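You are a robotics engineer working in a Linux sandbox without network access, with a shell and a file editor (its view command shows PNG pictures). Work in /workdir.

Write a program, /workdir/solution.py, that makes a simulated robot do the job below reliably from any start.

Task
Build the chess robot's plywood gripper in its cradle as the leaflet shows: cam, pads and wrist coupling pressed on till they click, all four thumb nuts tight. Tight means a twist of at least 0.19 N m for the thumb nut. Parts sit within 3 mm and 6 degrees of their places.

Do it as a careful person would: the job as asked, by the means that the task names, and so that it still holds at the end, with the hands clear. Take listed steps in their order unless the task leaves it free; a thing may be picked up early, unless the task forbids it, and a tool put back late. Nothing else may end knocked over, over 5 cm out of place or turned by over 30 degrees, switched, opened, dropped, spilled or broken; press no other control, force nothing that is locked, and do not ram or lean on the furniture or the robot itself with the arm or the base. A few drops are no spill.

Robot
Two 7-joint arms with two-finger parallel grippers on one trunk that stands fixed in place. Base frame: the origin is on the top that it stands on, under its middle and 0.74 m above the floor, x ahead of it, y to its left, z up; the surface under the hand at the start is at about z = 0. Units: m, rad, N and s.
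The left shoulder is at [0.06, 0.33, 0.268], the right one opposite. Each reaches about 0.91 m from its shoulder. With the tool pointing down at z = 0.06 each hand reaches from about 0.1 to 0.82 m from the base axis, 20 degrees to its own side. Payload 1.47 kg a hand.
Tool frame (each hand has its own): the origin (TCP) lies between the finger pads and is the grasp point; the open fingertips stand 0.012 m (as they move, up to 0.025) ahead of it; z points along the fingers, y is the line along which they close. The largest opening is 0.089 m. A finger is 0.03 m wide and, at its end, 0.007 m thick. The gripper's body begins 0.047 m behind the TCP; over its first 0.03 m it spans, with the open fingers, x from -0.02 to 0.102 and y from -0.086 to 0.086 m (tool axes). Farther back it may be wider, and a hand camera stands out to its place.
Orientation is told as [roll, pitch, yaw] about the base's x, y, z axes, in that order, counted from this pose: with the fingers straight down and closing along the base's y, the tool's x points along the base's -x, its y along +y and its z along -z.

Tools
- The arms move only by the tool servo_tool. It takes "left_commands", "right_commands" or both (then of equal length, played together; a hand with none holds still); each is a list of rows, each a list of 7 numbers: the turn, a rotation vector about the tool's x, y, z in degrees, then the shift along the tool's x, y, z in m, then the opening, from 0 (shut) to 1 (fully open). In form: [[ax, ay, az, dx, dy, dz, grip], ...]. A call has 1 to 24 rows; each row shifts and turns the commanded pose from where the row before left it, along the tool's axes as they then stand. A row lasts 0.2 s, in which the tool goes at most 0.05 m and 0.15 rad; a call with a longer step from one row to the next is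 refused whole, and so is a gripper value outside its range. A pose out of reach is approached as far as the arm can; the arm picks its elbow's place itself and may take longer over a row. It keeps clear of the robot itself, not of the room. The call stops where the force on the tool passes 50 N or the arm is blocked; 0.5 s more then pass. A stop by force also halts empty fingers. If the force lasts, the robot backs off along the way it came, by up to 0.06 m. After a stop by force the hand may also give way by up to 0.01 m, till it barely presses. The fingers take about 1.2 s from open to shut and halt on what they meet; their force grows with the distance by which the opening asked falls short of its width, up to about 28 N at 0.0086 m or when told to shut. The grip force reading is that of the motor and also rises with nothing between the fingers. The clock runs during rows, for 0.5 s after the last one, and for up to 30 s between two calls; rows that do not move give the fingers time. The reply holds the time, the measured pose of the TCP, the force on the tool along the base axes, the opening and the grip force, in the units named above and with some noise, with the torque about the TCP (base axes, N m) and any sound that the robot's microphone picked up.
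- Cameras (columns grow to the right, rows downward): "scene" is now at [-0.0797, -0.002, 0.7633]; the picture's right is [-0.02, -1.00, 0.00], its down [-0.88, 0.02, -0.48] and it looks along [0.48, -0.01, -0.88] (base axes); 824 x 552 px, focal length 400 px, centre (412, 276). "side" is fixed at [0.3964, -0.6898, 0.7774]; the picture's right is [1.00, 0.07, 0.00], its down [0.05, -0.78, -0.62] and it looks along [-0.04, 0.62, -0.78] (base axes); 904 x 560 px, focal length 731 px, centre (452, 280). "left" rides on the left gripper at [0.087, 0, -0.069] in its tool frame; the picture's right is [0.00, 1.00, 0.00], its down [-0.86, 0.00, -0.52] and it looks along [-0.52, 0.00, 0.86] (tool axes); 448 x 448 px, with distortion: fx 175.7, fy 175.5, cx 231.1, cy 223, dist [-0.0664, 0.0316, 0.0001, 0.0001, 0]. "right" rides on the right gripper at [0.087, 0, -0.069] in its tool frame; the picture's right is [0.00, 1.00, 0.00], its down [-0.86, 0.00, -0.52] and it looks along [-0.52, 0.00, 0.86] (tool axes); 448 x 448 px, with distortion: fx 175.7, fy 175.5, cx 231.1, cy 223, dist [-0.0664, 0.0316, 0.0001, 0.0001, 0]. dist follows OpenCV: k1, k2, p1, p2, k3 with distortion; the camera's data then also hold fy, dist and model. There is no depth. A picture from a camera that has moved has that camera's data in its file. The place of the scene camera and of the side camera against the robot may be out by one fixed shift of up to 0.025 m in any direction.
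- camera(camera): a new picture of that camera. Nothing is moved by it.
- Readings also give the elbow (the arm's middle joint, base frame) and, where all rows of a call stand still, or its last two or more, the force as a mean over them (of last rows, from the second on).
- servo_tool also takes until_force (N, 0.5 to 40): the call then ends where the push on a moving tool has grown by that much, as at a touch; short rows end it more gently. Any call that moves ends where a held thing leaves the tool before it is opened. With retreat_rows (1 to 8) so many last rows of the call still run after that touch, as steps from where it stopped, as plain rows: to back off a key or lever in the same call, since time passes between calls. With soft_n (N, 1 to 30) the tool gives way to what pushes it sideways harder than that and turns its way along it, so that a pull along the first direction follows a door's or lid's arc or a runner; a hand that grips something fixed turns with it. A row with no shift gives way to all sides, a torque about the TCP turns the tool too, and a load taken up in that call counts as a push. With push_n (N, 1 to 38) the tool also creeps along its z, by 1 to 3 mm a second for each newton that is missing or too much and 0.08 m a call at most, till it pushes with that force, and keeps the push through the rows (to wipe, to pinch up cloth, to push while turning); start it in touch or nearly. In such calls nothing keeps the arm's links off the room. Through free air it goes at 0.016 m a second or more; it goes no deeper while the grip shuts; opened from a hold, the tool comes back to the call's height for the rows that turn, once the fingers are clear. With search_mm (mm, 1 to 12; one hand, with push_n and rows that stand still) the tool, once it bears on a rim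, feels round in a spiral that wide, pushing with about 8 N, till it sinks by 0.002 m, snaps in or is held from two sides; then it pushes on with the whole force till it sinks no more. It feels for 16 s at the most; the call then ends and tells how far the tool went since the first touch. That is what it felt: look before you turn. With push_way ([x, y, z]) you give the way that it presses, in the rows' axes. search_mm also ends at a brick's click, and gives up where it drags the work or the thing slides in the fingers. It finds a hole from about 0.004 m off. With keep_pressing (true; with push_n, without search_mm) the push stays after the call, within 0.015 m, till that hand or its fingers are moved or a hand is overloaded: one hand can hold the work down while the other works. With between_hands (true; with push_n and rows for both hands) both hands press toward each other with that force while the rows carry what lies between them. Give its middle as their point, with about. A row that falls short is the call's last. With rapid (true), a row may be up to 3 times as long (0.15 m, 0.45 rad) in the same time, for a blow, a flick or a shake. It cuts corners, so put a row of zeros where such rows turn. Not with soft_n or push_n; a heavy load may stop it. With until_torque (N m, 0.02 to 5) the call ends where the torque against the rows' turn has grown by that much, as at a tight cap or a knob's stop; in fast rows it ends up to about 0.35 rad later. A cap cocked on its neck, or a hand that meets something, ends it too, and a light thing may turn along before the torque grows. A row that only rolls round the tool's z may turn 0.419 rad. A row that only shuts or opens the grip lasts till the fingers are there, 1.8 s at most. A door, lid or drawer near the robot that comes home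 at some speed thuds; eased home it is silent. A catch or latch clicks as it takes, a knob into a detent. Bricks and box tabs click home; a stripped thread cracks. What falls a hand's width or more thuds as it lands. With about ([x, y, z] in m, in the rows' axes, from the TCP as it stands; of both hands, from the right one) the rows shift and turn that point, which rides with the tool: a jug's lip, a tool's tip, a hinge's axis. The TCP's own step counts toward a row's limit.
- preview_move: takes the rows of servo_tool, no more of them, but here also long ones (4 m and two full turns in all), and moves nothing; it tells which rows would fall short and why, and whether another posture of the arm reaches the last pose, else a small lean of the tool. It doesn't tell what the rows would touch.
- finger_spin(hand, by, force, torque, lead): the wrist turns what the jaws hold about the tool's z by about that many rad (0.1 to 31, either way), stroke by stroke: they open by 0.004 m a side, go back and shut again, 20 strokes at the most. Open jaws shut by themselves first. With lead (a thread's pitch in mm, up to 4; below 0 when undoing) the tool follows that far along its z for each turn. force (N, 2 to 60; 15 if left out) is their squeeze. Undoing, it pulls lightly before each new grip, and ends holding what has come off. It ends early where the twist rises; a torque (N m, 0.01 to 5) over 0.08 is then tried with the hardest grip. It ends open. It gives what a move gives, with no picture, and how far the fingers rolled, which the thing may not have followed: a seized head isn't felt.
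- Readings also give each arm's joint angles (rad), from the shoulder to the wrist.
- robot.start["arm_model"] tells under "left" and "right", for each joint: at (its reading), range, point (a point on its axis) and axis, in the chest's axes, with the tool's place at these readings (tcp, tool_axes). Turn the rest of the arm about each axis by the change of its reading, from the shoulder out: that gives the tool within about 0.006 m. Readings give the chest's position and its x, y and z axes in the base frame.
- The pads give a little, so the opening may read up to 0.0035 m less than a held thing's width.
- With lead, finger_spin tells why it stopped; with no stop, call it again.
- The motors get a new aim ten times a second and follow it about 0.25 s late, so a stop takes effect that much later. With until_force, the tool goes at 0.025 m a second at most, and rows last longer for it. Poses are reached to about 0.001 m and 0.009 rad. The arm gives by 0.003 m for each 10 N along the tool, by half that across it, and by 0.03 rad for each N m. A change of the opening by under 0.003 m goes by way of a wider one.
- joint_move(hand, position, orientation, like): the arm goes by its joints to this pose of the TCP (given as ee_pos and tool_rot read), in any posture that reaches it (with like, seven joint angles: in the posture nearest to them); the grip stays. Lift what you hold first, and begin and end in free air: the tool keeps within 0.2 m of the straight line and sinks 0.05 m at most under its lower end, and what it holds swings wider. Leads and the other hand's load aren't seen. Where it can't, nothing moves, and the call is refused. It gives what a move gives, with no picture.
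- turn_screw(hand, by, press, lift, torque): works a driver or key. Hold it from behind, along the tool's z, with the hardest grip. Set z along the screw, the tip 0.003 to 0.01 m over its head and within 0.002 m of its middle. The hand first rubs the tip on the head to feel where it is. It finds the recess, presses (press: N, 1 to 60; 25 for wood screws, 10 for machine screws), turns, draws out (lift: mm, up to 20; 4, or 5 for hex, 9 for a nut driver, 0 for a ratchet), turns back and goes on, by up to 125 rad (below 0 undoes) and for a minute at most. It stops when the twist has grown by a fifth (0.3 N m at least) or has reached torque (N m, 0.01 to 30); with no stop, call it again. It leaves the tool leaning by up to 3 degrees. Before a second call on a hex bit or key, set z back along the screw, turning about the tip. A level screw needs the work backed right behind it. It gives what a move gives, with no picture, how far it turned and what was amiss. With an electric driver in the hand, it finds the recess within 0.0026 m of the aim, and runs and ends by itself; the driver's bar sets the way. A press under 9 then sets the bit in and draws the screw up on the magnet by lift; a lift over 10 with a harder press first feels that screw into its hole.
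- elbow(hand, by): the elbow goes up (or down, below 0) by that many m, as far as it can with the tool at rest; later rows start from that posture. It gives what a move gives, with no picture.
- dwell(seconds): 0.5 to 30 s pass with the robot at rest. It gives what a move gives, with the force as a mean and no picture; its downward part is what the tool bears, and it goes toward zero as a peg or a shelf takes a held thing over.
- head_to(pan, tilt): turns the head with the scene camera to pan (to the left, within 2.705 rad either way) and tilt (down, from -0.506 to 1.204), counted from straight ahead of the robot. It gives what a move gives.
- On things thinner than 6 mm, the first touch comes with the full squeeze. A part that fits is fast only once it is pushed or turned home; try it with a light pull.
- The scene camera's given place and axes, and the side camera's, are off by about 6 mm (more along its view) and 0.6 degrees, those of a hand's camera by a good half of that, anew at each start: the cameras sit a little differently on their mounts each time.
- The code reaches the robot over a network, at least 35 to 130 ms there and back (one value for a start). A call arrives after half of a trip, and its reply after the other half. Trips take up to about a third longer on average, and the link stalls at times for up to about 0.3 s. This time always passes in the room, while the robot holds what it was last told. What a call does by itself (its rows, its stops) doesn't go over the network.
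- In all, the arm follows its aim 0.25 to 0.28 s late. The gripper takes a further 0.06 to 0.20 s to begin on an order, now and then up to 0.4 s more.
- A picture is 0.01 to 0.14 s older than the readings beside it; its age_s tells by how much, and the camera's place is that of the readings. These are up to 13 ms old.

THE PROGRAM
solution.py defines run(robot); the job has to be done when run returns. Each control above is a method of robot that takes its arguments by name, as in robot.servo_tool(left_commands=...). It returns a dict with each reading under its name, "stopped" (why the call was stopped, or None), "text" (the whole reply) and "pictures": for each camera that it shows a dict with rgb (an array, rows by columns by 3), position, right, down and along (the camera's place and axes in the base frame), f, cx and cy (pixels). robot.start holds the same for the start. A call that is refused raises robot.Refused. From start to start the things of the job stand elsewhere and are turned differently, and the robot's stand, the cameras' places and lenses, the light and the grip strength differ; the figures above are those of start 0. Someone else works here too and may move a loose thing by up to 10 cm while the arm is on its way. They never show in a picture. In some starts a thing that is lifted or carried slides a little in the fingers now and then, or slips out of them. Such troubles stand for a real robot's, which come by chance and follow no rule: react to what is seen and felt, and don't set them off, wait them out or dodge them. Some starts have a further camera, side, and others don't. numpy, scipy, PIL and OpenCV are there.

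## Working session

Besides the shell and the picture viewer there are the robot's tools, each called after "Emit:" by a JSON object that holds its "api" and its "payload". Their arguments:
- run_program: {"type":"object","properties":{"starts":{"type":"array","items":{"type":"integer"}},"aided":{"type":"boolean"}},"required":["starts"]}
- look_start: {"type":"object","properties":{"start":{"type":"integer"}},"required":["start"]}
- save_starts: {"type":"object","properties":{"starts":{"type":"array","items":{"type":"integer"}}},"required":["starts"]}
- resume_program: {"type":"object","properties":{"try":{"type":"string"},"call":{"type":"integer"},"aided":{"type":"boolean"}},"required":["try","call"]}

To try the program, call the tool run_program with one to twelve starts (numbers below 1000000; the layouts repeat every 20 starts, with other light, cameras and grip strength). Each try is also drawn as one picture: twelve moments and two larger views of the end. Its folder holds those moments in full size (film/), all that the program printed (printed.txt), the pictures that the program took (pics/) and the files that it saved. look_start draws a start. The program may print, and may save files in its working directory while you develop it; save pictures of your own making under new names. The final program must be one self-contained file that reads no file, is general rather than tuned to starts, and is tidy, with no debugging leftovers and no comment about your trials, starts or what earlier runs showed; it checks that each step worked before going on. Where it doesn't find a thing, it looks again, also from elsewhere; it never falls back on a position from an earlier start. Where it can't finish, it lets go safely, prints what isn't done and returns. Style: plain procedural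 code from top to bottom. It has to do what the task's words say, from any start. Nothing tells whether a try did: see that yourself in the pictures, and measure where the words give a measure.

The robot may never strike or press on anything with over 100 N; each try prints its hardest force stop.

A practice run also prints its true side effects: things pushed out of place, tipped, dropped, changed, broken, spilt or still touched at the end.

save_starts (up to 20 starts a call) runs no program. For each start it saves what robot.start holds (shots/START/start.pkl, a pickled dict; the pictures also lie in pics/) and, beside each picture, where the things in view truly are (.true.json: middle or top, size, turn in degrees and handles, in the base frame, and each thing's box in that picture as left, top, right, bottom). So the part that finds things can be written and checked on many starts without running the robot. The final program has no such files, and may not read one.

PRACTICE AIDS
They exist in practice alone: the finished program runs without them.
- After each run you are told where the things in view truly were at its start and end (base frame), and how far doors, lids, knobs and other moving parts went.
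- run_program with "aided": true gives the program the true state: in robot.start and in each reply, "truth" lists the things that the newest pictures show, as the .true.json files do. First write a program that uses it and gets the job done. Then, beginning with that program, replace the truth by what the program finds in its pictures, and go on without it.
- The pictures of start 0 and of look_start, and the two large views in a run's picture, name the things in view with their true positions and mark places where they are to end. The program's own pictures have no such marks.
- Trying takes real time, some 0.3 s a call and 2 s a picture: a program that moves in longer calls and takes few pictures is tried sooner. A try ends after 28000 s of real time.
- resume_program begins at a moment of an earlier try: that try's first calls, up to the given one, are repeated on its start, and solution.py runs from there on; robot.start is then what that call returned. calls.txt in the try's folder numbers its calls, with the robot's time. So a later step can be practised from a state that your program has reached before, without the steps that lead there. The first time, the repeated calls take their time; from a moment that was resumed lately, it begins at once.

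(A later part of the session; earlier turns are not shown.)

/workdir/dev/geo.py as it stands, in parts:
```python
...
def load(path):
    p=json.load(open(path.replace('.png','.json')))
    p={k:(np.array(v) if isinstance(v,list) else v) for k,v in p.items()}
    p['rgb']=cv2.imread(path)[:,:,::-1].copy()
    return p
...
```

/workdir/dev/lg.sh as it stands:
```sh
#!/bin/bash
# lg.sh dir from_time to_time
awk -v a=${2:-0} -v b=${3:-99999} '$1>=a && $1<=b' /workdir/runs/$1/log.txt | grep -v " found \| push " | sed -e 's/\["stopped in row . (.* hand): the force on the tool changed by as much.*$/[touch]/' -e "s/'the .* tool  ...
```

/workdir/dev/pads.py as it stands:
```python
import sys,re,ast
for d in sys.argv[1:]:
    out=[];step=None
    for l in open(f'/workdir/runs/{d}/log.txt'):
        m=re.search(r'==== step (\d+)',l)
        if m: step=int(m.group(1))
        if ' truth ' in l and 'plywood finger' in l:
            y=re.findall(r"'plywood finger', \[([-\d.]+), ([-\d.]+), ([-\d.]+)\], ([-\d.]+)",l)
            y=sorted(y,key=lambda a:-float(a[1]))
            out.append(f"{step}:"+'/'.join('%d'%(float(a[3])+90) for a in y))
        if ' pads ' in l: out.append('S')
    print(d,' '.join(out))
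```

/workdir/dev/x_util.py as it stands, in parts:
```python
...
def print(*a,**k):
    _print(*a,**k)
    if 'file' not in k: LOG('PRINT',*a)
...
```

```bash
cd /workdir/dev; cat p8_grip.py
```

```text
# ---------------------------------------------------------------- gripping, and standing parts upright

ALONG, ACROSS = np.eye(3)[:2]
ANY_WAY = range(0, 360, 15)
FITTING = {  # the grip with which an upright part is fitted: x and height of the fingertips, width (mm), yaws (degrees)
    "servo": (-8, 11, 20, (0, 180)), "cam": (0, 2, 28, (0, 180)), "bush": (0, 16, 20, ANY_WAY),
    "left finger": (0, 2, 34, (0, 180, 18, 162, -18, -162)), "right finger": (0, 2, 34, (0, 180, 18, 162, -18, -162)),
    "collar": (0, 2, 20, ANY_WAY), "pad": (0, 3, 18, ANY_WAY), "spacer": (0, 39.5, 14, ANY_WAY),
    "cover": (0, 9, 14, ANY_WAY), "nut": (0, 3, 26, ANY_WAY), "coupling": (0, 3, 36, ANY_WAY),
}
ALIKE_AFTER = {"servo": 360, "left finger": 360, "right finger": 360, "cam": 180, "cover": 90}  # degrees
FINGER_HOLDS = [((0, 0, z), ACROSS, 34) for z in (6, 9)] + [((x, 0, 8), axis, width) for x in (-33, 33)
                                                            for axis, width in ((ACROSS, 14), (UP, 12))]
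HOLDS = {  # where else the pads can close: point (mm), axis (None for any that crosses the bore), width (mm)
    "servo": [((0, 0, 13), ACROSS, 20), ((0, 0, 13), ALONG, 40), ((8, 0, 12), UP, 24)],
    "cam": [((0, 0, 7), ACROSS, 28), ((0, 0, 7), ALONG, 44)],
    "bush": [((0, 0, z), None, 20) for z in (10, 19)],
    "left finger": FINGER_HOLDS, "right finger": FINGER_HOLDS,
    "collar": [((0, 0, z), None, 20) for z in (3, 6)] + [((x, y, 4.5), UP, 9) for x, y in polygon(9.3, 8)],
    "pad": [((0, 0, z), None, 18) for z in (4, 10)] + [((x, y, 7), UP, 14) for x, y in polygon(7, 8)],
    "spacer": [((0, 0, z), None, 14) for z in (11, 24, 38)],
    "cover": [((0, 0, 17), None, 14)],
    "nut": [((0, 0, z), None, 26) for z in (4.7, 8, 11)] + [((x, y, 6.5), UP, 13) for x, y in polygon(4, 4)],
    "coupling": [((0, 0, z), None, 36) for z in (6, 12)],
}
SETTLES = {"spacer": (0, 0), "bush": (10, 2), "pad": (15, 3), "servo": (20, 3)}  # tilt (degrees) and drop (mm) they bear
SPARES = ((16 * MM, 3.5 * MM), (10 * MM, 2.5 * MM), (7 * MM, 1.2 * MM))  # spare opening, and room round the hand
PEGS = make_shape([box(-88, -82, -297, -117, 0, 14)] + [disc(3, 0, 6, at) for at in itertools.product((-27, 63), (-130, -220))])
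WORK_ZONE = make_shape([box(-130, 75, -75, 75, 0, 80)], step=0.01)
LEANS = (-32, -24, -16, 0, 16, 32, 40, 48)
APPROACH = 0.047
NUDGE = 0.04


def clearance(tool, opening, without):
    """The hand's least gap to anything but one thing; the fingertips may come 2 mm nearer from above."""
    shape, pose = hand_at(opening), raised(tool, 2 * MM)
    return min(gap_between(shape, pose, *obstacle) for obstacle in obstacles(without))


def hidden_share(thing, pose, tool):
    """How much of a part at this pose other things hide from the hand's camera."""
    points, eye = apply(pose, SHAPES[thing["kind"]]["point"][::5]), apply(tool, CAMERA)
    return np.mean(np.any([hidden(solids, apply(inverse(other), points), apply(inverse(other), eye))
                           for solids, other in blockers_near(pose[:3, 3], thing)], axis=0))


def over(tool):
    """The pose from which the open fingers slide down on both sides of a part."""
    return shifted(tool, APPROACH * unit(UP - tool[:3, 1] * tool[2, 1]))


def reaches(hand, tool, opening):
    return can_go(hand, over(tool), opening, 2 * MM, [tool])


def plan_fitting(thing, seat):
    """Hand, grip, spare opening and turned seat with which an upright part goes straight to its place, or None."""
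    x, tip, width, yaws = FITTING[thing["kind"]]
    grips = {yaw: frame([x * MM, 0, tip * MM + tip_reach(width * MM)], tool_axes(np.radians(yaw))) for yaw in yaws}

    def best_yaws(pose, opening, margin):
        rooms = {yaw: clearance(pose @ grips[yaw], opening, thing) for yaw in yaws}
        return sorted((yaw for yaw in yaws if rooms[yaw] > margin), key=lambda yaw: -min(rooms[yaw] / MM, 4)
                      + 4 * hidden_share(thing, pose, pose @ grips[yaw]) + 0.1 * (pose @ grips[yaw])[0, 0])

    @functools.cache
    def in_reach(hand, yaw, seated):
        return reaches(hand, (seat if seated else thing["pose"]) @ grips[yaw], (width + 10) * MM)

    ends = best_yaws(seat, (width + 6) * MM, MM)
    for spare, margin in SPARES:
        starts = best_yaws(thing["pose"], width * MM + spare, margin)
        for hand, end, start in itertools.product(hands_in_turn(), ends, starts):
            if (end - start) % ALIKE_AFTER.get(thing["kind"], 1) == 0 and in_reach(hand, start, False) and in_reach(hand, end, True):
                return hand, grips[start], spare, seat @ frame(axes=spin(np.radians(end - start)))
    return None


def toward(source, target, angle):
    """A unit vector turned toward another, by the angle at most."""
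    vector = turn_of(aligning(source, target))
    return turn(unit(vector) * min(angle, np.linalg.norm(vector))) @ source


def closing_ways(pose, axis, width):
    """Pairs of an axis across the part and a direction near it along which the fingers may close."""
    skews = (0, 0.3, 0.55) if width < 15 * MM else (0, 0.3)
    if axis is None:
        level = unit(np.cross(pose[:3, 2], UP + 1e-3 * pose[:3, 0]))
        ways = [(way, way) for way in (turn(pose[:3, 2] * np.radians(angle)) @ level for angle in range(0, 360, 15))]
    else:
        ways = [(way, toward(way, unit(way * [1, 1, 0]), angle))
                for way in (pose[:3, :3] @ axis, -pose[:3, :3] @ axis) for angle in skews]
    return [(way, closing) for way, closing in ways if abs(closing[2]) < 0.6]


def releases(kind, in_tool, opening, upward):
    """Ways to let a held part go so that it stands, or else gets halfway or stays as it lay: cost, upward, drop."""
    bore, options = in_tool[:3, 2], []
    tilt, drop = SETTLES.get(kind, (30, 5))
    ends = [(bore, 0), (-bore, 15)] if kind in REVERSIBLE and kind not in CLICKING else [(bore, 0)]
    goals = [(end, left, detour) for end, detour in ends for left in np.radians([0, tilt / 2, tilt])]
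    if bore @ upward < -0.5:
        goals += [(side * unit(np.cross(bore, ACROSS)), 0, 20) for side in (1, -1)]
    for goal, left, detour in [*goals, (upward, 0, 40)]:
        up = toward(goal, -UP, left)
        fall = np.min(apply(in_tool, SHAPES[kind]["corners"]) @ up) - np.min(hand_at(opening)["corners"] @ up)
        fall = max(0, fall / MM + 1.5)
        if up[2] < -0.25 and fall <= drop:
            topple = np.linalg.norm(up - goal) * (2 + SHAPES[kind]["radius"] / (5 * MM))
            options.append((detour + topple + fall / 2 + (up[0] / 0.8) ** 4 + (up[1] / 0.4) ** 2, up, fall * MM))
    return options


def odd_grips(thing):
    """All grips with a way to let go, the soundest first: cost, tool pose, width, the part in the tool, upward, drop."""
    grips, pose = [], thing["pose"]
    depths = np.array([12, 9, 7, 5, 4, 3])
    for point, axis, width in HOLDS[thing["kind"]]:
        point, width = apply(pose, np.multiply(point, MM)), width * MM
        for (way, closing), lean in itertools.product(closing_ways(pose, axis, width), LEANS):
            down = unit(closing * closing[2] - UP)
            axes = np.stack([np.cross(closing, down), closing, down], 1) @ turn([0, np.radians(lean), 0])
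            squared = frame(point, aligning(way, closing)) @ frame(-point) @ pose
            for x in (0, 2.5, -2.5, 6, -6, 9, -9, 11.5, -11.5):
                positions = point - (np.outer(depths * MM, -UP) + [x * MM, 0, tip_reach(width)]) @ axes.T
                corners = placed(hand_at(width + 10 * MM)["corners"], axes, positions)
                for number in np.flatnonzero((corners[..., 2] - floor_height(corners)).min(1) > 0.8 * MM)[:1]:
                    tool = frame(positions[number], axes)
                    cost = (lean / 25) ** 2 + (x / 9) ** 2 + 12 / depths[number] + 3 * abs(closing[2]) + 20 * (1 - way @ closing)
                    options = releases(thing["kind"], inverse(tool) @ squared, width + 12 * MM, axes[2])
                    if options:
                        extra, up, drop = min(options, key=lambda option: option[0])
                        grips.append((cost + extra, tool, width, inverse(tool) @ squared, up, drop))
    return sorted(grips, key=lambda grip: grip[0])


def room_map(thing):
    """For the mat's points in steps of 4 mm, the distance to the next other thing, peg or rim."""
    points = grid((-0.2, -0.38, 0.004), (0.1, 0.38, 0.004), 4 * MM)[:, :, 0]
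    rim = np.minimum(0.15 - np.abs(points[..., 0] + 0.05), 0.38 - np.abs(points[..., 1]))
    others = [(PEGS, ROOM["base"]), (WORK_ZONE, ROOM["base"]), *obstacles(thing, False)]
    return np.min([rim, *(depth_outside(shape["solids"], apply(inverse(pose) @ ROOM["base"], points))
                          for shape, pose in others)], axis=0)


def free_place(hand, thing, in_tool, width, up, drop, room):
    """A tool pose that puts a held part on a bare patch of the mat, or None."""
    shape, base, options = SHAPES[thing["kind"]], ROOM["base"], []
    spots = grid((-0.17, -0.34, 0), (0.07, 0.34, 0), 0.02).reshape(-1, 3)
    for yaw in np.radians(range(0, 360, 30)):
        turned = frame(axes=spin(yaw) @ aligning(up, UP))
        points = apply(turned @ in_tool, shape["corners"])
        shift = UP * drop - [*(points.min(0) + points.max(0))[:2] / 2, points[:, 2].min()]
        cells = np.rint(((points[::3] + shift + spots[:, None])[..., :2] + [0.2, 0.38]) / (4 * MM)).astype(int)
        gaps = room.take(np.ravel_multi_index(cells.T, room.shape, mode="clip")).min(0)
        costs = 0.12 * np.linalg.norm(spots - [-0.05, SIDE[hand] * 0.2, 0], axis=1) - np.minimum(gaps, 0.04)
        options += [(costs[number], base @ shifted(turned, spots[number] + shift))
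                    for number in np.argsort(costs)[:12:2] if gaps[number] > 8 * MM]
    for _, tool in sorted(options, key=lambda option: option[0]):
        if clearance(raised(tool, 4 * MM), width + 12 * MM, thing) > 5 * MM and reaches(hand, tool, width + 12 * MM):
            return tool
    return None


def plan_resettling(thing):
    """Hand, grip, width and spare opening to take a part as it lies, and how and where to set it down, or None."""
    room, hopeless = room_map(thing), set()
    options = [(grip[0] + 4 * number, *SPARES[number], *grip[1:]) for grip in odd_grips(thing) for number in range(3)]
    for _, spare, margin, tool, width, in_tool, up, drop in sorted(options, key=lambda option: option[0]):
        if (clearance(tool, width + spare, thing) > min(margin, 2.5 * MM) and is_clear(hand_at(width + spare), over(tool), 2 * MM)
                and gap_between(hand_at(width + spare), tool, SHAPES[thing["kind"]], thing["pose"]) > 1.5 * MM):
            for hand in hands_in_turn():
                likeness = (hand, *np.rint(tool[:3, 1:3] / 0.25).flat, *np.rint(up / 0.25))
                if likeness not in hopeless and reaches(hand, tool, width + spare):
                    place = free_place(hand, thing, in_tool, width, up, drop, room)
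                    if place is not None:
                        return hand, inverse(thing["pose"]) @ tool, width, spare, in_tool, place, drop
                hopeless.add(likeness)
    return None


def nudges(thing):
    """Strokes of the shut fingers that push a part toward open space, the best first: first pose and shift."""
    shape, middle, options = SHAPES[thing["kind"]], middle_of(thing), []
    points = apply(thing["pose"], shape["point"]) - middle * [1, 1, 0]
    heights = np.linspace(points[:, 2].min() + 4 * MM, points[:, 2].max() - 3 * MM, 4)
    for way in np.c_[polygon(1, 24), np.zeros(24)]:
        path, side = [shifted(thing["pose"], way * NUDGE * share + UP * 2 * MM) for share in (0.2, 0.5, 1)], np.cross(UP, way)
        if all(is_clear(shape, pose, -MM, thing) for pose in path):
            room = min(0.04, *(gap_between(shape, path[-1], *obstacle) for obstacle in obstacles(thing, False)))
            rear = np.min(points[np.abs(points @ side) < 0.02] @ way)
            for quarter, aside, height in itertools.product(range(4), (0, 5 * MM, -5 * MM), heights):
                spot = middle + way * (rear - (18, 10)[quarter % 2] * MM) + side * aside
                tool = frame([*spot[:2], height + tip_reach(0)], tool_axes(heading(way) + quarter * np.pi / 2))
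                options.append((room - 0.3 * (height + abs(aside)), tool, way * NUDGE))
    return [option[1:] for option in sorted(options, key=lambda option: -option[0])]


def shows_colour(view, thing):
    """Whether one picture shows the part's colour where its top should be."""
    sort_colours([view])
    points = top_points(thing["kind"], thing["pose"])
    pixels = np.rint(project(view, points[in_sight(view, points, blockers_near(middle_of(thing), thing))])).astype(int)
    numbers = [COLOURS.index(colour) for colour in TINTS[thing["kind"]]]
    return len(pixels) < 4 or np.isin(view["colours"][pixels[:, 1], pixels[:, 0]], numbers).mean() > 0.3


def reach_down(hand, tool):
    """Slides the open fingers down to a pose; where they meet something, that place is kept off from then on."""
    unhindered = move(hand, tool, 4 * MM, until_force=4)
    if gap(tool_pose(hand), tool) > 3.5 * MM:
        if unhindered:
            raise out_of_reach(hand, tool)
        LOG("met", pp(inverse(tool) @ tool_pose(hand)), reading(hand, "contact_force"), extra())
        half, tip = reading(hand, "opening") / MM / 2 + 4, tip_reach(reading(hand, "opening")) / MM
        ROOM["felt"].append((make_shape([box(-9, 9, y - 2, y + 2, tip, tip + 9) for y in (half, -half)]), tool_pose(hand)))
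        raise Trouble("the fingers met something on their way down")


def pick(hand, thing, grip, width, spare):
    """Closes the fingers on a part, after a look that it still lies there."""
    seen = thing["pose"]
    go_to(hand, over(seen @ grip), [seen @ grip], width + spare)
    view = take_view(hand)
    thing["moved"] = True
    if is_upright(thing):
        refit(thing, [view], FLAT)
    if gap_xy(seen, thing["pose"]) > 3 * MM or not shows_colour(view, thing):
        raise Trouble(f"the {thing['kind']} is not where it was seen")
    reach_down(hand, thing["pose"] @ grip)
    opening = set_opening(hand, 0)
    LOG("closed", opening, width, pp(inverse(thing["pose"] @ grip) @ tool_pose(hand)))
    if abs(opening - width) > 6 * MM:
        set_opening(hand, width + spare)
        raise Trouble(f"the fingers missed the {thing['kind']}")
    in_tool = inverse(grip)
    in_tool[[0, 2], 3] = (inverse(tool_pose(hand)) @ thing["pose"])[[0, 2], 3]
    ARM["held"] = {"hand": hand, "thing": thing, "width": opening, "in tool": in_tool, "lost": False,
                   "camera": inverse(view["tool"]) @ camera_pose(view)}


def lift(height=APPROACH):
    came_up = move_up(ARM["held"]["hand"], height)
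    check_hold()
    if not came_up:
        raise Trouble(f"the {ARM['held']['thing']['kind']} does not come up")


def let_go(spare):
    ARM["held"]["thing"]["pose"] = held_pose()
    held, ARM["held"] = ARM["held"], None
    set_opening(held["hand"], held["width"] + spare)


def draw_back(hand):
    move(hand, over(tool_pose(hand)), rest=1)


def set_down(place, drop):
    """Lowers the held part on to the mat till it touches, and lets go."""
    hand = ARM["held"]["hand"]
    go_to(hand, raised(place, 0.03), [place])
    move(hand, raised(place, 0 if drop else -6 * MM), 3 * MM, until_force=3)
    LOG("set down", pp(inverse(place) @ tool_pose(hand)), extra())
    let_go(12 * MM)
    draw_back(hand)


def resettle(thing):
    """Takes a part that leans, lies or is hard to get at and stands it on a bare patch; False where no grip serves."""
    plan = plan_resettling(thing)
    if plan is None:
        return False
    hand, grip, width, spare, in_tool, place, drop = plan
    LOG("resettle", thing["kind"], hand, "part", pp(thing["pose"]), "z", thing["pose"][:3, 2], "to", (place @ in_tool)[:3, 2], "tool", pp(thing["pose"] @ grip), "in tool", pp(in_tool), "place", pp(place), "drop", drop, spare)
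    pick(hand, thing, grip, width, spare)
    ARM["held"]["in tool"] = in_tool
    lift()
    set_down(place, drop)
    return True


def nudge(thing):
    """Pushes a part that no grip can get at a little way; False where there is no room for that either."""
    for tool, stroke in nudges(thing):
        if all(is_clear(hand_at(0), shifted(tool, stroke * share), 1.2 * MM, thing) for share in (0, 0.5, 1)):
            for hand in hands_in_turn():
                if can_go(hand, over(tool), 0, 2 * MM, [tool, shifted(tool, stroke)]):
                    LOG("nudge", thing["kind"], hand, pp(thing["pose"]), pp(tool), stroke)
                    thing["moved"] = True
                    go_to(hand, over(tool), [tool], 0)
                    reach_down(hand, tool)
                    move(hand, shifted(tool, stroke), 3 * MM, until_force=4)
                    draw_back(hand)
                    return True
    return False


def free_hands():
    """Sets down what a hand still holds, and lifts the hands off the work."""
    held = ARM["held"]
    if is_holding():
        lift(0.08)
        up = tool_pose(held["hand"])[2, :3]
        place = free_place(held["hand"], held["thing"], held["in tool"], held["width"], up, 0, room_map(held["thing"]))
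        if place is None:
            raise Trouble(f"there is no room to set the {held['thing']['kind']} down")
        set_down(place, 0)
    elif held:
        held["thing"]["pose"], ARM["held"] = held_pose(), None
    for hand in ARM["at work"]:
        if tool_pose(hand)[2, 3] < 0.11:
            draw_back(hand)
```

```bash
cd /workdir/dev; awk '$2>520 && $2<545' ../runs/032_start51/calls.txt; ls ../runs/032_start51/pics | head -8; ls ../runs/032_start51/pics | wc -l; ./lg.sh 032_start51 515 660 220; ./lg.sh 032_start59 1275 1330 200
```

```text
340 520.9 s servo_tool
341 521.9 s servo_tool
342 522.2 s camera
343 524.2 s servo_tool
344 525.5 s servo_tool
345 529.2 s joint_move
346 532.8 s joint_move
347 534.4 s servo_tool
348 534.7 s camera
349 538.0 s servo_tool
350 539.0 s servo_tool
351 540.4 s servo_tool
352 542.0 s servo_tool
353 543.4 s joint_move
354 544.8 s servo_tool
000_left.json
000_left.png
000_right.json
000_right.png
000_scene.json
000_scene.png
000_side.json
000_side.png
334
 518.3 100 ! ['heard: snap', "stopped in row 3 (left hand): the force on the tool changed by as much as was asked; the commanded pose now lies on the row's line, as far along as the tool got"]
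 518.3 100 touched [-0.2 0.9 -0.3 -0.2 0 0.2]
 519.5 100 pressed [-0.8 1.3 -0.5 -0.1 0.3 0.2]
 521.9 100 refit cam [-0.7 0 0 0. 0 0 ] 0.55 0.78 66
 521.9 100 truth [('oval cam', [442.0, -24.0, 56.0], 90.0, 0)] 
 521.9 100 ==== step 3 bush round 11 calls 342
 521.9 101 fit bush left part [343.8 290. 14. 0 0 -0.2] tool [343.8 290. 55. 0.3 180. 0 ] seat tool [401.7 -0.9 64. 23.5 178.5 0 ] 0.016
 534.4 101 refit bush [-0.2 0 0 0 0 0.1] 0.66 0.67 67
 538.0 101 PRINT Trying again, as the left hand does not get there.
 538.0 101 ==== step 3 bush round 12 calls 349
 568.2 102 look round bush [0.3436 0.2901 0.03 ] [68, 69, 70, 71, 72]
 568.2 103 ==== step 3 bush round 13 calls 371
 568.2 104 fit bush left part [389.7 350.1 14. 0 0 0 ] tool [389.7 350.1 55. 0.1 180. 0 ] seat tool [401.7 -0.9 64. 23.5 178.5 0 ] 0.016
 577.0 104 refit bush [0 0 0 0 0 -0.] 0.65 0.65 73
 580.6 104 PRINT Trying again, as the left hand does not get there.
 580.6 104 ==== step 3 bush round 14 calls 378
 610.8 105 look round bush [0.3897 0.3501 0.03 ] [74, 75, 76, 77, 78]
 610.8 105 ==== step 3 bush round 15 calls 400
 610.8 106 fit bush left part [343.5 290. 14. 0 0 0.2] tool [343.5 290. 55. -46.8 173.8 0 ] seat tool [401.7 -0.9 64. 23.5 178.5 0 ] 0.016
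 622.0 106 refit bush [0. 0 0 0 0 -0.1] 0.83 0.83 79
 626.9 106 closed 0.0198 0.02 [1. -2. 1.1 0 -0.1 0.1]
 633.6 106 refit bush [0.6 -0.8 0 0. 0 0.3] 0.39 0.59 80
 633.6 106 refit bush [0. -0.6 -0.2 -1.1 0.8 0 ] 0.59 0.62 80
 633.6 106 refit plate [0.4 -0.3 0 0. 0 0 ] 0.71 0.78 80
 635.1 106 centred [0.2 0.5 49.5 0.2 0.1 -0.1]
 637.3 106 touched [0 0.8 45.7 0.2 0.1 -0.1]
 648.5 107 ! [went [-0.0026, -0.0002, -0.0004]', sank]
 648.5 107 searched [-0.7 -0.9 -0.2 1.1 -1.2 -0.4]
 650.6 107 refit bush [-0.4 -0.2 0 0 0 0 ] 0.56 0.61 81
 650.6 107 truth [('pivot bush', [389.0, 351.0, 33.0], -64.0, 0), ('pivot bush', [400.0, 0.0, 42.0], -55.0, 0)] 
 650.6 107 ==== step 4 bush round 16 calls 418
 650.6 108 fit bush left part [389.5 350. 14. 0 0 -0.1] tool [389.5 350. 55. 46.8 173.8 0 ] seat tool [401.7 -48.9 64. -23.5 178.5 0 ] 0.016
1276.1 147 centred [0.1 0.2 10.9 -0.1 -0.1 -0.1]
1279.7 147 touched [-0.1 0.3 -0.3 -0.1 -0.1 -0.1]
1282.1 147 refit nut [-0.1 0 0 0 0 0 ] 0.58 0.58 131
1282.1 147 truth [('thumb nut', [238.0, -176.0, 21.0], -123.0, 0)] [('plywood finger', [377.0, 1.0, 61.0], -91.0, 0), ('plywood finger', [377.0, -50.0, 61.0], -90.0, 0), ('grip pad', [304.0, -48.0, 68
1282.1 147 ==== step 16 nut round 34 calls 765
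1286.8 147 PRINT Trying again, as the left hand does not get there.
1286.8 147 ==== step 16 nut round 35 calls 767
```

```bash
cd /workdir/dev; cat > t62.py <<'E'
import re,glob,numpy as np,sys
np.set_printoptions(precision=2,suppress=True,linewidth=200)
for d in sorted(glob.glob('/workdir/runs/%s_*'%sys.argv[1])):
    E=[]
    for l in open(d+'/log.txt'):
        if ' closed ' in l: E.append(np.array(re.search(r'\[(.*)\]',l).group(1).split(),float))
    if E:
        E=np.array(E);print(d[-7:],len(E),'mean',E.mean(0)[:3],'sd',E.std(0)[:3],'max',np.abs(E).max(0)[:3], np.sort(np.linalg.norm(E[:,:3],axis=1))[-5:])
E
python3 t62.py 032; python3 t62.py 029;  python3 - <<'E'
import pickle
r=pickle.load(open('/workdir/runs/032_start51/v067.pkl','rb'));print(r['state']['text'])
r=pickle.load(open('/workdir/runs/032_start51/v073.pkl','rb'));print(r['state']['text'])
E
```

```text
start50 27 mean [-0.19  0.3  -0.25] sd [0.9  0.75 0.82] max [1.8 1.7 1.9] [1.92 2.07 2.24 2.52 2.53]
start51 24 mean [ 0.   -0.05 -0.25] sd [1.17 1.32 0.99] max [3.2 2.7 2.4] [2.47 2.49 2.95 3.28 3.57]
start52 27 mean [-0.15 -0.15 -0.45] sd [0.82 0.88 0.8 ] max [2.3 2.1 2.5] [2.07 2.08 2.16 2.53 2.7 ]
start53 23 mean [ 0.29  0.05 -0.25] sd [1.13 0.76 0.75] max [2.1 1.4 1.6] [2.07 2.1  2.18 2.3  2.47]
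start54 15 mean [ 0.3  -0.39 -0.58] sd [0.63 1.11 1.07] max [1.3 2.6 2.6] [1.84 2.03 2.7  2.71 3.42]
start55 23 mean [-0.17 -0.11 -0.18] sd [0.67 0.73 0.63] max [1.4 2.  1.5] [1.42 1.71 1.91 1.96 2.11]
start57 25 mean [-0.14  0.18  0.31] sd [0.93 1.02 0.69] max [2.3 2.3 1.6] [2.28 2.3  2.31 2.33 2.67]
start58 25 mean [-0.11 -0.04 -0.  ] sd [1.04 1.   1.05] max [2.3 2.1 2. ] [2.3  2.55 2.64 3.05 3.33]
start59 28 mean [-0.05 -0.01 -0.23] sd [1.18 0.78 0.76] max [2.5 2.1 2.6] [2.26 2.3  2.65 2.74 2.99]
start63 26 mean [-0.3  -0.22  0.03] sd [0.95 0.79 1.19] max [2.5 1.6 2.4] [2.24 2.27 2.43 2.48 3.27]
start64 26 mean [ 0.21 -0.28  0.15] sd [0.93 1.01 0.75] max [2.3 2.7 1.8] [2.01 2.32 2.43 2.55 3.01]
start40 21 mean [0.23 0.25 0.29] sd [0.81 1.   1.07] max [1.8 2.3 2.1] [1.95 2.11 2.18 2.75 3.  ]
start41 16 mean [-0.24 -0.12 -0.2 ] sd [1.   0.84 0.93] max [2.1 1.6 1.7] [1.84 1.88 1.95 2.32 2.52]
start42 30 mean [ 0.13  0.09 -0.32] sd [1.11 1.13 0.96] max [2.8 2.8 2.2] [2.6  2.83 2.89 3.21 3.4 ]
start43 10 mean [-0.14  0.17 -0.16] sd [0.57 0.41 0.51] max [0.9 1.  1. ] [0.99 1.03 1.05 1.12 1.29]
start44 4 mean [-0.22  0.22  0.35] sd [0.86 0.45 0.5 ] max [1.3 0.6 0.7] [0.87 1.05 1.14 1.59]
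start45 28 mean [-0.54  0.22 -0.09] sd [1.35 1.14 1.13] max [3.5 2.5 2.8] [2.91 2.99 3.   3.04 3.54]
start46 8 mean [ 0.61 -0.61 -1.09] sd [1.49 1.24 1.56] max [2.5 2.1 3. ] [2.88 2.9  3.27 3.27 3.67]
start47 27 mean [-0.09  0.01  0.07] sd [1.53 1.21 1.19] max [3.5 2.9 2.8] [3.12 3.24 3.24 3.35 3.52]
start48 24 mean [ 0.06 -0.48 -0.37] sd [1.21 1.32 1.28] max [2.4 2.6 2.8] [2.78 3.2  3.22 3.24 3.35]
start49 28 mean [-0.23  0.02  0.39] sd [1.06 1.19 0.89] max [2.2 2.5 2.4] [2.4  2.69 2.79 2.82 3.35]
clock: 534.4
left_ee_pos: [0.3413, 0.2891, 0.104]
left_tool_rot: [0.002, 0.002, -0.005]
left_contact_force: [-0.4, 0.0, -0.5]
left_moment: [-0.01, 0.03, -0.02]
left_opening: 0.036
left_grip_force: 0.0
left_joint angles: [-0.977, -0.99, 1.168, 2.77, 0.986, 1.166, 2.531]
left_elbow: [-0.0307, 0.1078, 0.447]
right_ee_pos: [0.2156, -0.33, 0.7962]
right_tool_rot: [0.007, 1.14, -3.137]
right_contact_force: [-0.5, 0.3, 0.3]
right_moment: [0.0, 0.0, -0.02]
right_opening: 0.0889
right_grip_force: 0.1
right_joint angles: [0.0, -0.897, 0.002, 1.395, -0.002, 1.503, -0.002]
right_elbow: [-0.1371, -0.3263, 0.4941]
left joints allow a turn about the tool's z of: [6.283, -0.524]
chest position: [0.0001, -0.0, 0.2681]
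chest axes: [[1.0, 0.0, 0.0], [0.0, 1.0, 0.0], [0.0, 0.0, 1.0]]
head pan, tilt: [0.101, 1.066]
clock: 577.0
left_ee_pos: [0.3906, 0.3484, 0.1031]
left_tool_rot: [0.002, -0.002, -0.007]
left_contact_force: [0.2, -0.2, 0.2]
left_moment: [-0.04, -0.01, 0.0]
left_opening: 0.0368
left_grip_force: 0.1
left_joint angles: [-1.154, -0.55, 1.138, 2.665, 0.681, 0.852, 2.566]
left_elbow: [0.0493, 0.1892, 0.5285]
right_ee_pos: [0.2156, -0.33, 0.7962]
right_tool_rot: [0.007, 1.14, -3.136]
right_contact_force: [-0.4, 0.1, 0.6]
right_moment: [0.03, 0.0, 0.01]
right_opening: 0.0889
right_grip_force: 0.1
right_joint angles: [-0.002, -0.897, 0.002, 1.395, -0.002, 1.503, -0.002]
right_elbow: [-0.1371, -0.3263, 0.4941]
left joints allow a turn about the tool's z of: [6.109, -0.698]
chest position: [0.0001, -0.0, 0.2681]
chest axes: [[1.0, 0.0, 0.0], [0.0, 1.0, 0.0], [0.0, 0.0, 1.0]]
head pan, tilt: [0.101, 1.066]
```

```bash
cd /workdir/dev; cat > tw.py <<'E'
import re,glob,sys
for d in sorted(glob.glob('/workdir/runs/%s_*'%sys.argv[1])):
    o=''
    for l in open(d+'/log.txt'):
        w=l.split()
        if len(w)<3: continue
        y=re.search(r'\[\((\d+), (-?\d+)',l);y='(%s)'%y.group(2) if y else ''
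        if w[2]=='====' and o: print(d[-2:],o);o=''
        if w[2]=='gripped': o+=' |G%s%s'%(w[4][:2],y)
        if w[2]=='ran': o+=' r%s%s'%(w[3],y)
        if w[2]=='pull': o+=' %d%s'%(round(float(w[3])*100),y)
E
python3 tw.py 032; python3 pads.py ../runs/032_* 2>&1 | tail -30 | cut -c1-250; grep -h " pads " ../runs/032_*/log.txt | sed -e 's/array//g' -e "s/'grip pad', //g" | cut -c1-150
```

```text
50  |G28(91) r4.74(169) 21(154) 30(144) |G28(144) r0.16(143) 21(143) 27(143) 10(143) 23(142) -1(143) 19(142) 15(142) 21(142) 27(142)
50  |G28 r4.68 11 30 |G28 r0.14 14 20 16 28 12 28 5 22
50  |G28 r4.73 6 25 |G28 r0.16 26 20 15 31 12 29 2
50  |G27 r4.96 19 |G27 r0.04 29 15 31 10 27 6 24
51  |G28(-70) r4.61(15) 23(0) 33(-14) |G27(-14) r0.02(-7) 19(-17) 13(-18) 22(-19) 7(-19) 28(-19) 28(-19)
51  |G27 r4.75 19 28 |G27 r0.03 31 20 43 17 31 10
51  |G28 r4.85 42 25 |G27 r0.01 12 38 19 35 10 30
51  |G27 r5.01 13 |G27 r0.05 38 31 20 14 28 23 38
52  |G25(4) r4.7(69) 34(58) 16(57) |G24(57) r0.01(58) 16(57) 29(56) 19(56) 24(55) 11(55) 19(55) 27(55)
52  |G24 r4.71 29 24 |G25 r0.0 19 33 15 31 5 24
52  |G24 r4.79 20 31 |G24 r0.22 16 28 9 28 4 28
52  |G24 r4.97 9 |G24 r0.1 27 22 27 16 25 15 26 6
55  |G27 r4.59 24 32 8 |G27 r0.15 21 35 13 20 8 10 -1 23
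55  |G27 r4.76 29 22 |G27 r0.07 37 10 28 14 22 31
55  |G28 r4.95 11 |G28 r0.08 29 20 21 20 33 6 27 5 21 3 20 32
55  |G27(-82) r4.86(-2) 24(-17) 28(-24) |G28(-24) r0.03(-24) 18(-25) 28(-25) 10(-25) 31(-26) 7(-26) 18(-26)
57  |G22 r4.66 11 22 |G23 r0.01 25 26 24 16 35 16 25
57  |G22 r4.52 24 25 18 |G23 r0.0 13 32 18 31 8
57  |G23(-40) r4.8(47) 7(37) 30(26) |G22(26) r0.21(22) 23(18) 8(18) 17(18) 26(17) 19(17) 31(16) 17(16)
57  |G23 r4.64 18 27 |G22 r0.19 17 33 13 26 12 25
58  |G26(-125) r4.82(-45) 31(-61) 37(-73) |G27(-73) r0.18(-73) 23(-75) 41(-75) 13(-75) 30(-76) 8(-76) 22(-76)
58  |G27 r4.6 11 24 31 |G27 r0.03 7 23 25 18 37 15
58  |G26 r4.54 12 26 35 |G26 r0.04 19 22 18 24 38 15
58  |G27 r4.92 9 |G27 r0.04 40 18 33 16 37 20 31 32
59  |G27 r4.65 10 27 |G27 r0.04 37 18 15 17 34 12 28
59  |G28 r4.79 23 38 |G27 r0.02 31 16 32 7 28 28
59  |G27 r4.78 24 23 |G28 r0.05 25 33 15 35 16 24
59  |G27(-176) r4.77(-109) 37(-122) 22(-125) |G27(-125) r0.0(-125) 24(-126) 32(-127) 15(-127) 44(-128) 18(-128) 29(-128)
63  |G27(-66) r4.58(18) 24(2) 31(-9) 16(-9) |G28(-8) r0.04(-9) 28(-12) 20(-12) 21(-12) 42(-12) 18(-12)
63  |G28 r4.73 21 26 |G28 r0.02 29 37 11 28 14 25
63  |G28 r4.88 17 22 |G27 r0.01 23 29 8 16 11 18 32
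63  |G27 r4.91 30 |G27 r0.02 25 19 23 34 12 31 7
64  |G27(74) r4.63(156) 28(139) 22(130) |G28(130) r0.0(130) 19(129) 25(129) 15(128) 37(128) 12(128) 28(128)
64  |G28 r4.58 23 31 9 |G27 r0.03 25 5 21 12 27
64  |G27 r4.94 23 |G28 r0.02 33 6 28 9 28 25 17
64  |G27 r4.76 17 27 |G27 r0.03 24 20 30 19 34 10
../runs/032_start50 5:0/250 6:-4/-4/0/0 7:-4/0 8:-4/0 9:-4/0 10:-4/1 S S S 11:-1/1 12:-1/1 13:1/0 14:2/1 15:2/1 16:2/0 16:1/-1 17:1/-1 17:1/-1 18:1/-1 18:1/-1 19:1/-1 19:1/-1 20:1/-1 S S
../runs/032_start51 5:0/0 6:-5/-5/0/0 7:-4/0 8:-4/1 9:-3/1 10:-3/2 S S S 11:1/1 12:1/2 13:1/2 14:1/2 15:1/2 16:1/2 16:0/-1 17:1/0 17:0/-1 18:0/-1 18:0/-1 19:0/-1 19:-1/-1 20:-1/-1 S
../runs/032_start52 5:0/83 6:0/0/1/1 7:0/0 8:0/0 9:0/0 10:0/1 S S 11:0/1 12:0/0 13:0/0 14:0/0 15:0/0 16:0/0 16:0/0 17:0/0 17:-1/-1 18:-1/-1 18:-1/-1 19:-1/-1 19:-2/-2 20:-1/-1 S
../runs/032_start53 5:239/-1 6:-4/-4/0/0 7:-4/0 8:-4/0 9:-5/0 10:-5/-5 S S 11:0/0 12:-1/-1 13:0/0
../runs/032_start54 5:261/0 6:-2/-2/0/0 7:-2/0 8:-2/0 9:-3/0 10:-3/-1 S S S S S S S S S
../runs/032_start55 5:-21/0 6:-2/-2/0/0 7:-2/0 8:-2/0 9:-3/0 10:-3/-1 S S 11:0/-1 12:-1/-1 13:-1/-1 14:-1/-1 15:-1/-1 16:0/0 16:-1/-2 17:-1/-2 17:-1/-2 18:0/-1 18:-1/-2 19:0/-2 19:-1/-3 20:-1/-3 S S
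../runs/032_start56 
../runs/032_start57 5:198/-1 6:-5/-5/0/0 7:-5/0 8:-5/0 9:-5/0 10:-5/0 S S 11:0/0 12:0/0 13:1/1 14:1/1 15:1/1 16:1/1 16:0/-1 17:0/-1 17:-1/-1 18:0/-1 18:0/-1 19:2/1 19:2/1 20:2/1 S S
../runs/032_start58 5:-75/0 6:-1/-1/0/0 7:-1/0 8:-1/0 9:-2/0 10:-2/1 S S 11:0/1 12:0/0 13:1/0 14:1/1 15:1/1 16:1/1 16:1/-1 17:1/-1 17:1/-1 18:1/-1 18:1/-1 19:1/-1 19:1/-1 20:1/-1 S S
../runs/032_start59 5:180/0 6:-5/-5/0/0 7:-5/0 8:-5/1 9:-5/1 10:-5/0 S S 11:0/0 12:0/0 13:-1/0 14:-1/0 15:-1/0 16:-1/0 16:-1/-1 17:-1/-1 17:-1/-2 18:-1/-2 18:-2/-2 19:-2/-2 19:-2/-1 20:-1/-1 S S
../runs/032_start63 5:12/0 6:1/1/0/0 7:0/0 8:0/0 9:0/0 10:0/1 S S 11:0/0 12:0/0 13:0/0 14:0/0 15:0/0 16:0/0 16:0/-3 17:0/-3 17:-1/-3 18:0/-3 18:0/-2 19:0/-2 19:-1/-3 20:-1/-3 S S
../runs/032_start64 5:30/0 6:-5/-5/0/0 7:-5/0 8:-5/0 9:-5/0 10:-5/1 S S 11:0/1 12:0/1 13:0/1 14:0/1 15:0/1 16:0/1 16:0/-1 17:0/0 17:-1/-2 18:1/0 18:0/-1 19:0/-1 19:0/-2 20:1/-1 S S S
 774.7  107 pads [([1., 7.]), ([ 0.9, -0.8])] [([304.0, -48.0, 68.0], -52.0, 0), ([304.0, 8.0, 68.0], 128.0, 0)]
 792.0  108 pads [([0.6, 1.8]), ([ 1. , -0.8])] [([304.0, -48.0, 68.0], -52.0, 0), ([303.0, 1.0, 68.0], 129.0, 0)]
 808.8  109 pads [([-0. ,  1.5]), ([ 1. , -0.7])] [([304.0, -48.0, 68.0], -52.0, 0), ([302.0, 1.0, 68.0], 129.0, 0)]
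1956.1  238 pads [([-0.2, -4.3]), ([0.3, 1.5])] [([303.0, -45.0, 68.0], -54.0, 0), ([303.0, -2.0, 68.0], 131.0, 0)]
1975.2  239 pads [([-0.2,  0.6]), ([0.5, 1.3])] [([303.0, -45.0, 68.0], -54.0, 0), ([304.0, 1.0, 68.0], 129.0, 0)]
 893.3  120 pads [([0.8, 5. ]), ([-0.6, -3.5])] [([304.0, 5.0, 68.0], 35.0, 0), ([302.0, -52.0, 68.0], -80.0, 0)]
 923.5  121 pads [([ 0.2, -0.4]), ([-0.3, -2. ])] [([302.0, -2.0, 68.0], 36.0, 0), ([302.0, -50.0, 68.0], -81.0, 0)]
 941.8  122 pads [([ 0.3, -1.6]), ([-0.2, -1.9])] [([302.0, -2.0, 68.0], 36.0, 0), ([302.0, -49.0, 68.0], -80.0, 0)]
1833.9  166 pads [([-0.5,  0.5]), ([-0.3,  1.1])] [([303.0, 2.0, 68.0], 35.0, 0), ([302.0, -45.0, 68.0], -82.0, 0)]
 923.3  122 pads [([ 0.4, -0.5]), ([ 0.1, -3. ])] [([304.0, -49.0, 68.0], -36.0, 0), ([304.0, 0.0, 68.0], -52.0, 0)]
 939.9  122 pads [([ 0.5, -0.2]), ([-0.3, -0.9])] [([303.0, -48.0, 68.0], -35.0, 0), ([304.0, 0.0, 68.0], -52.0, 0)]
1789.7  179 pads [([-1.1,  1.4]), ([-0.9, -0.7])] [([302.0, -46.0, 68.0], -36.0, 0), ([302.0, 2.0, 68.0], -53.0, 0)]
2101.0  307 pads [([1., 9.]), ([0.9, 9.1])] [([304.0, 9.0, 68.0], -47.0, 0), ([303.0, -38.0, 68.0], -102.0, 0)]
2129.4  308 pads [([ 0.5, -0.7]), ([ 0.5, -0.5])] [([302.0, 0.0, 68.0], -45.0, 0), ([302.0, -48.0, 68.0], -99.0, 0)]
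1096.9  139 pads [([0.4, 6.1]), ([0.7, 1.8])] [([253.0, 56.0, 68.0], 56.0, 0), ([253.0, 4.0, 68.0], -87.0, 0)]
1113.0  140 pads [([0.4, 6.3]), ([0.8, 2. ])] [([253.0, 56.0, 68.0], 56.0, 0), ([253.0, 4.0, 68.0], -87.0, 0)]
1116.8  140 pads [([0.5, 6.3]), ([0.8, 2. ])] [([253.0, 56.0, 68.0], 56.0, 0), ([253.0, 4.0, 68.0], -87.0, 0)]
1120.7  141 pads [([0.5, 6.5]), ([0.7, 2.1])] [([253.0, 56.0, 68.0], 56.0, 0), ([253.0, 4.0, 68.0], -87.0, 0)]
1125.0  142 pads [([0.3, 6.4]), ([0.6, 2. ])] [([253.0, 56.0, 68.0], 56.0, 0), ([253.0, 4.0, 68.0], -87.0, 0)]
1129.3  143 pads [([0.5, 6.3]), ([0.8, 2. ])] [([253.0, 56.0, 68.0], 56.0, 0), ([253.0, 4.0, 68.0], -87.0, 0)]
1133.5  144 pads [([0.5, 6.4]), ([0.7, 2.1])] [([253.0, 56.0, 68.0], 56.0, 0), ([253.0, 4.0, 68.0], -87.0, 0)]
1137.4  144 pads [([0.4, 6.2]), ([0.7, 1.9])] [([253.0, 56.0, 68.0], 56.0, 0), ([253.0, 4.0, 68.0], -87.0, 0)]
1141.5  145 pads [([0.4, 6.3]), ([0.7, 1.9])] [([253.0, 56.0, 68.0], 56.0, 0), ([253.0, 4.0, 68.0], -87.0, 0)]
 820.9  116 pads [([0.5, 5.6]), ([0.6, 0.4])] [([303.0, 54.0, 68.0], -173.0, 0), ([303.0, 105.0, 68.0], 92.0, 0)]
 838.3  117 pads [([0.1, 0.4]), ([0.7, 0.6])] [([303.0, 54.0, 68.0], -173.0, 0), ([302.0, 101.0, 68.0], 92.0, 0)]
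1562.4  137 pads [([-0.7,  0.9]), ([0.1, 2.1])] [([303.0, 56.0, 68.0], -175.0, 0), ([303.0, 102.0, 68.0], 91.0, 0)]
1579.5  138 pads [([-0.6,  0.8]), ([ 0.1, -0.4])] [([303.0, 54.0, 68.0], -175.0, 0), ([303.0, 102.0, 68.0], 91.0, 0)]
 761.8   94 pads [([-0.3,  5.9]), ([ 0.2, -0.3])] [([303.0, -47.0, 68.0], 46.0, 0), ([304.0, 8.0, 68.0], 92.0, 0)]
 780.7   95 pads [([ 0.7, -0.6]), ([ 0.2, -0.5])] [([303.0, -47.0, 68.0], 46.0, 0), ([304.0, 0.0, 68.0], 95.0, 0)]
1714.7  156 pads [([ 0.2, -3.6]), ([-0.1, -3. ])] [([304.0, -50.0, 68.0], 47.0, 0), ([304.0, -4.0, 68.0], 97.0, 0)]
1745.9  157 pads [([0.4, 0.7]), ([-0.4,  0.3])] [([304.0, -48.0, 68.0], 48.0, 0), ([304.0, 1.0, 68.0], 97.0, 0)]
 773.1  104 pads [([-0.1,  5.7]), ([-0.3, -1.1])] [([303.0, 51.0, 68.0], -171.0, 0), ([304.0, 105.0, 68.0], -9.0, 0)]
 791.9  105 pads [([ 0.1, -0.7]), ([-0. , -0.9])] [([303.0, 51.0, 68.0], -171.0, 0), ([303.0, 99.0, 68.0], -8.0, 0)]
1818.5  166 pads [([-0.6, -2.2]), ([-0. , -0.4])] [([303.0, 53.0, 68.0], -172.0, 0), ([303.0, 98.0, 68.0], -8.0, 0)]
1836.2  166 pads [([-0.9, -1.5]), ([-0.3, -0.4])] [([303.0, 53.0, 68.0], -172.0, 0), ([304.0, 100.0, 68.0], -7.0, 0)]
 884.8   96 pads [([0.5, 9.8]), ([0. , 0.2])] [([304.0, -49.0, 68.0], 98.0, 0), ([304.0, 9.0, 68.0], -36.0, 0)]
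 903.8   97 pads [([0.6, 0.4]), ([-0. ,  0.4])] [([304.0, -49.0, 68.0], 98.0, 0), ([304.0, 0.0, 68.0], -33.0, 0)]
1905.6  169 pads [([-0.3,  1.9]), ([ 0.4, -0.4])] [([303.0, -47.0, 68.0], 97.0, 0), ([303.0, 3.0, 68.0], -33.0, 0)]
1923.0  170 pads [([-0.6,  1.5]), ([ 0.3, -0.4])] [([303.0, -47.0, 68.0], 97.0, 0), ([302.0, 2.0, 68.0], -33.0, 0)]
1031.8  154 pads [([0.6, 0.8]), ([ 0.5, -1.7])] [([303.0, -49.0, 68.0], -126.0, 0), ([303.0, 0.0, 68.0], -59.0, 0)]
1048.3  155 pads [([0.7, 0.7]), ([0.6, 0.8])] [([303.0, -48.0, 68.0], -126.0, 0), ([303.0, 0.0, 68.0], -59.0, 0)]
1945.6  200 pads [([-0.8,  1.1]), ([0.2, 3.1])] [([303.0, -43.0, 68.0], -129.0, 0), ([302.0, 2.0, 68.0], -59.0, 0)]
1962.9  201 pads [([-0.4,  0.8]), ([0.2, 0.5])] [([303.0, -46.0, 68.0], -129.0, 0), ([302.0, 2.0, 68.0], -59.0, 0)]
 654.2   69 pads [([0.9, 8.3]), ([ 0.8, -1.3])] [([304.0, 8.0, 68.0], -122.0, 0), ([303.0, -49.0, 68.0], 108.0, 0)]
 673.1   70 pads [([ 0.3, -0.3]), ([ 0.7, -1.2])] [([303.0, 0.0, 68.0], -118.0, 0), ([303.0, -49.0, 68.0], 108.0, 0)]
1810.7  188 pads [([-0.5, -1.9]), ([0.4, 0.9])] [([302.0, -1.0, 68.0], -117.0, 0), ([303.0, -46.0, 68.0], 106.0, 0)]
1814.8  189 pads [([-0.1, -1.5]), ([0.5, 1.6])] [([302.0, -1.0, 68.0], -117.0, 0), ([303.0, -46.0, 68.0], 106.0, 0)]
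1831.2  189 pads [([ 0.2, -1.2]), ([ 0.5, -0.1])] [([302.0, -1.0, 68.0], -117.0, 0), ([303.0, -47.0, 68.0], 107.0, 0)]
```

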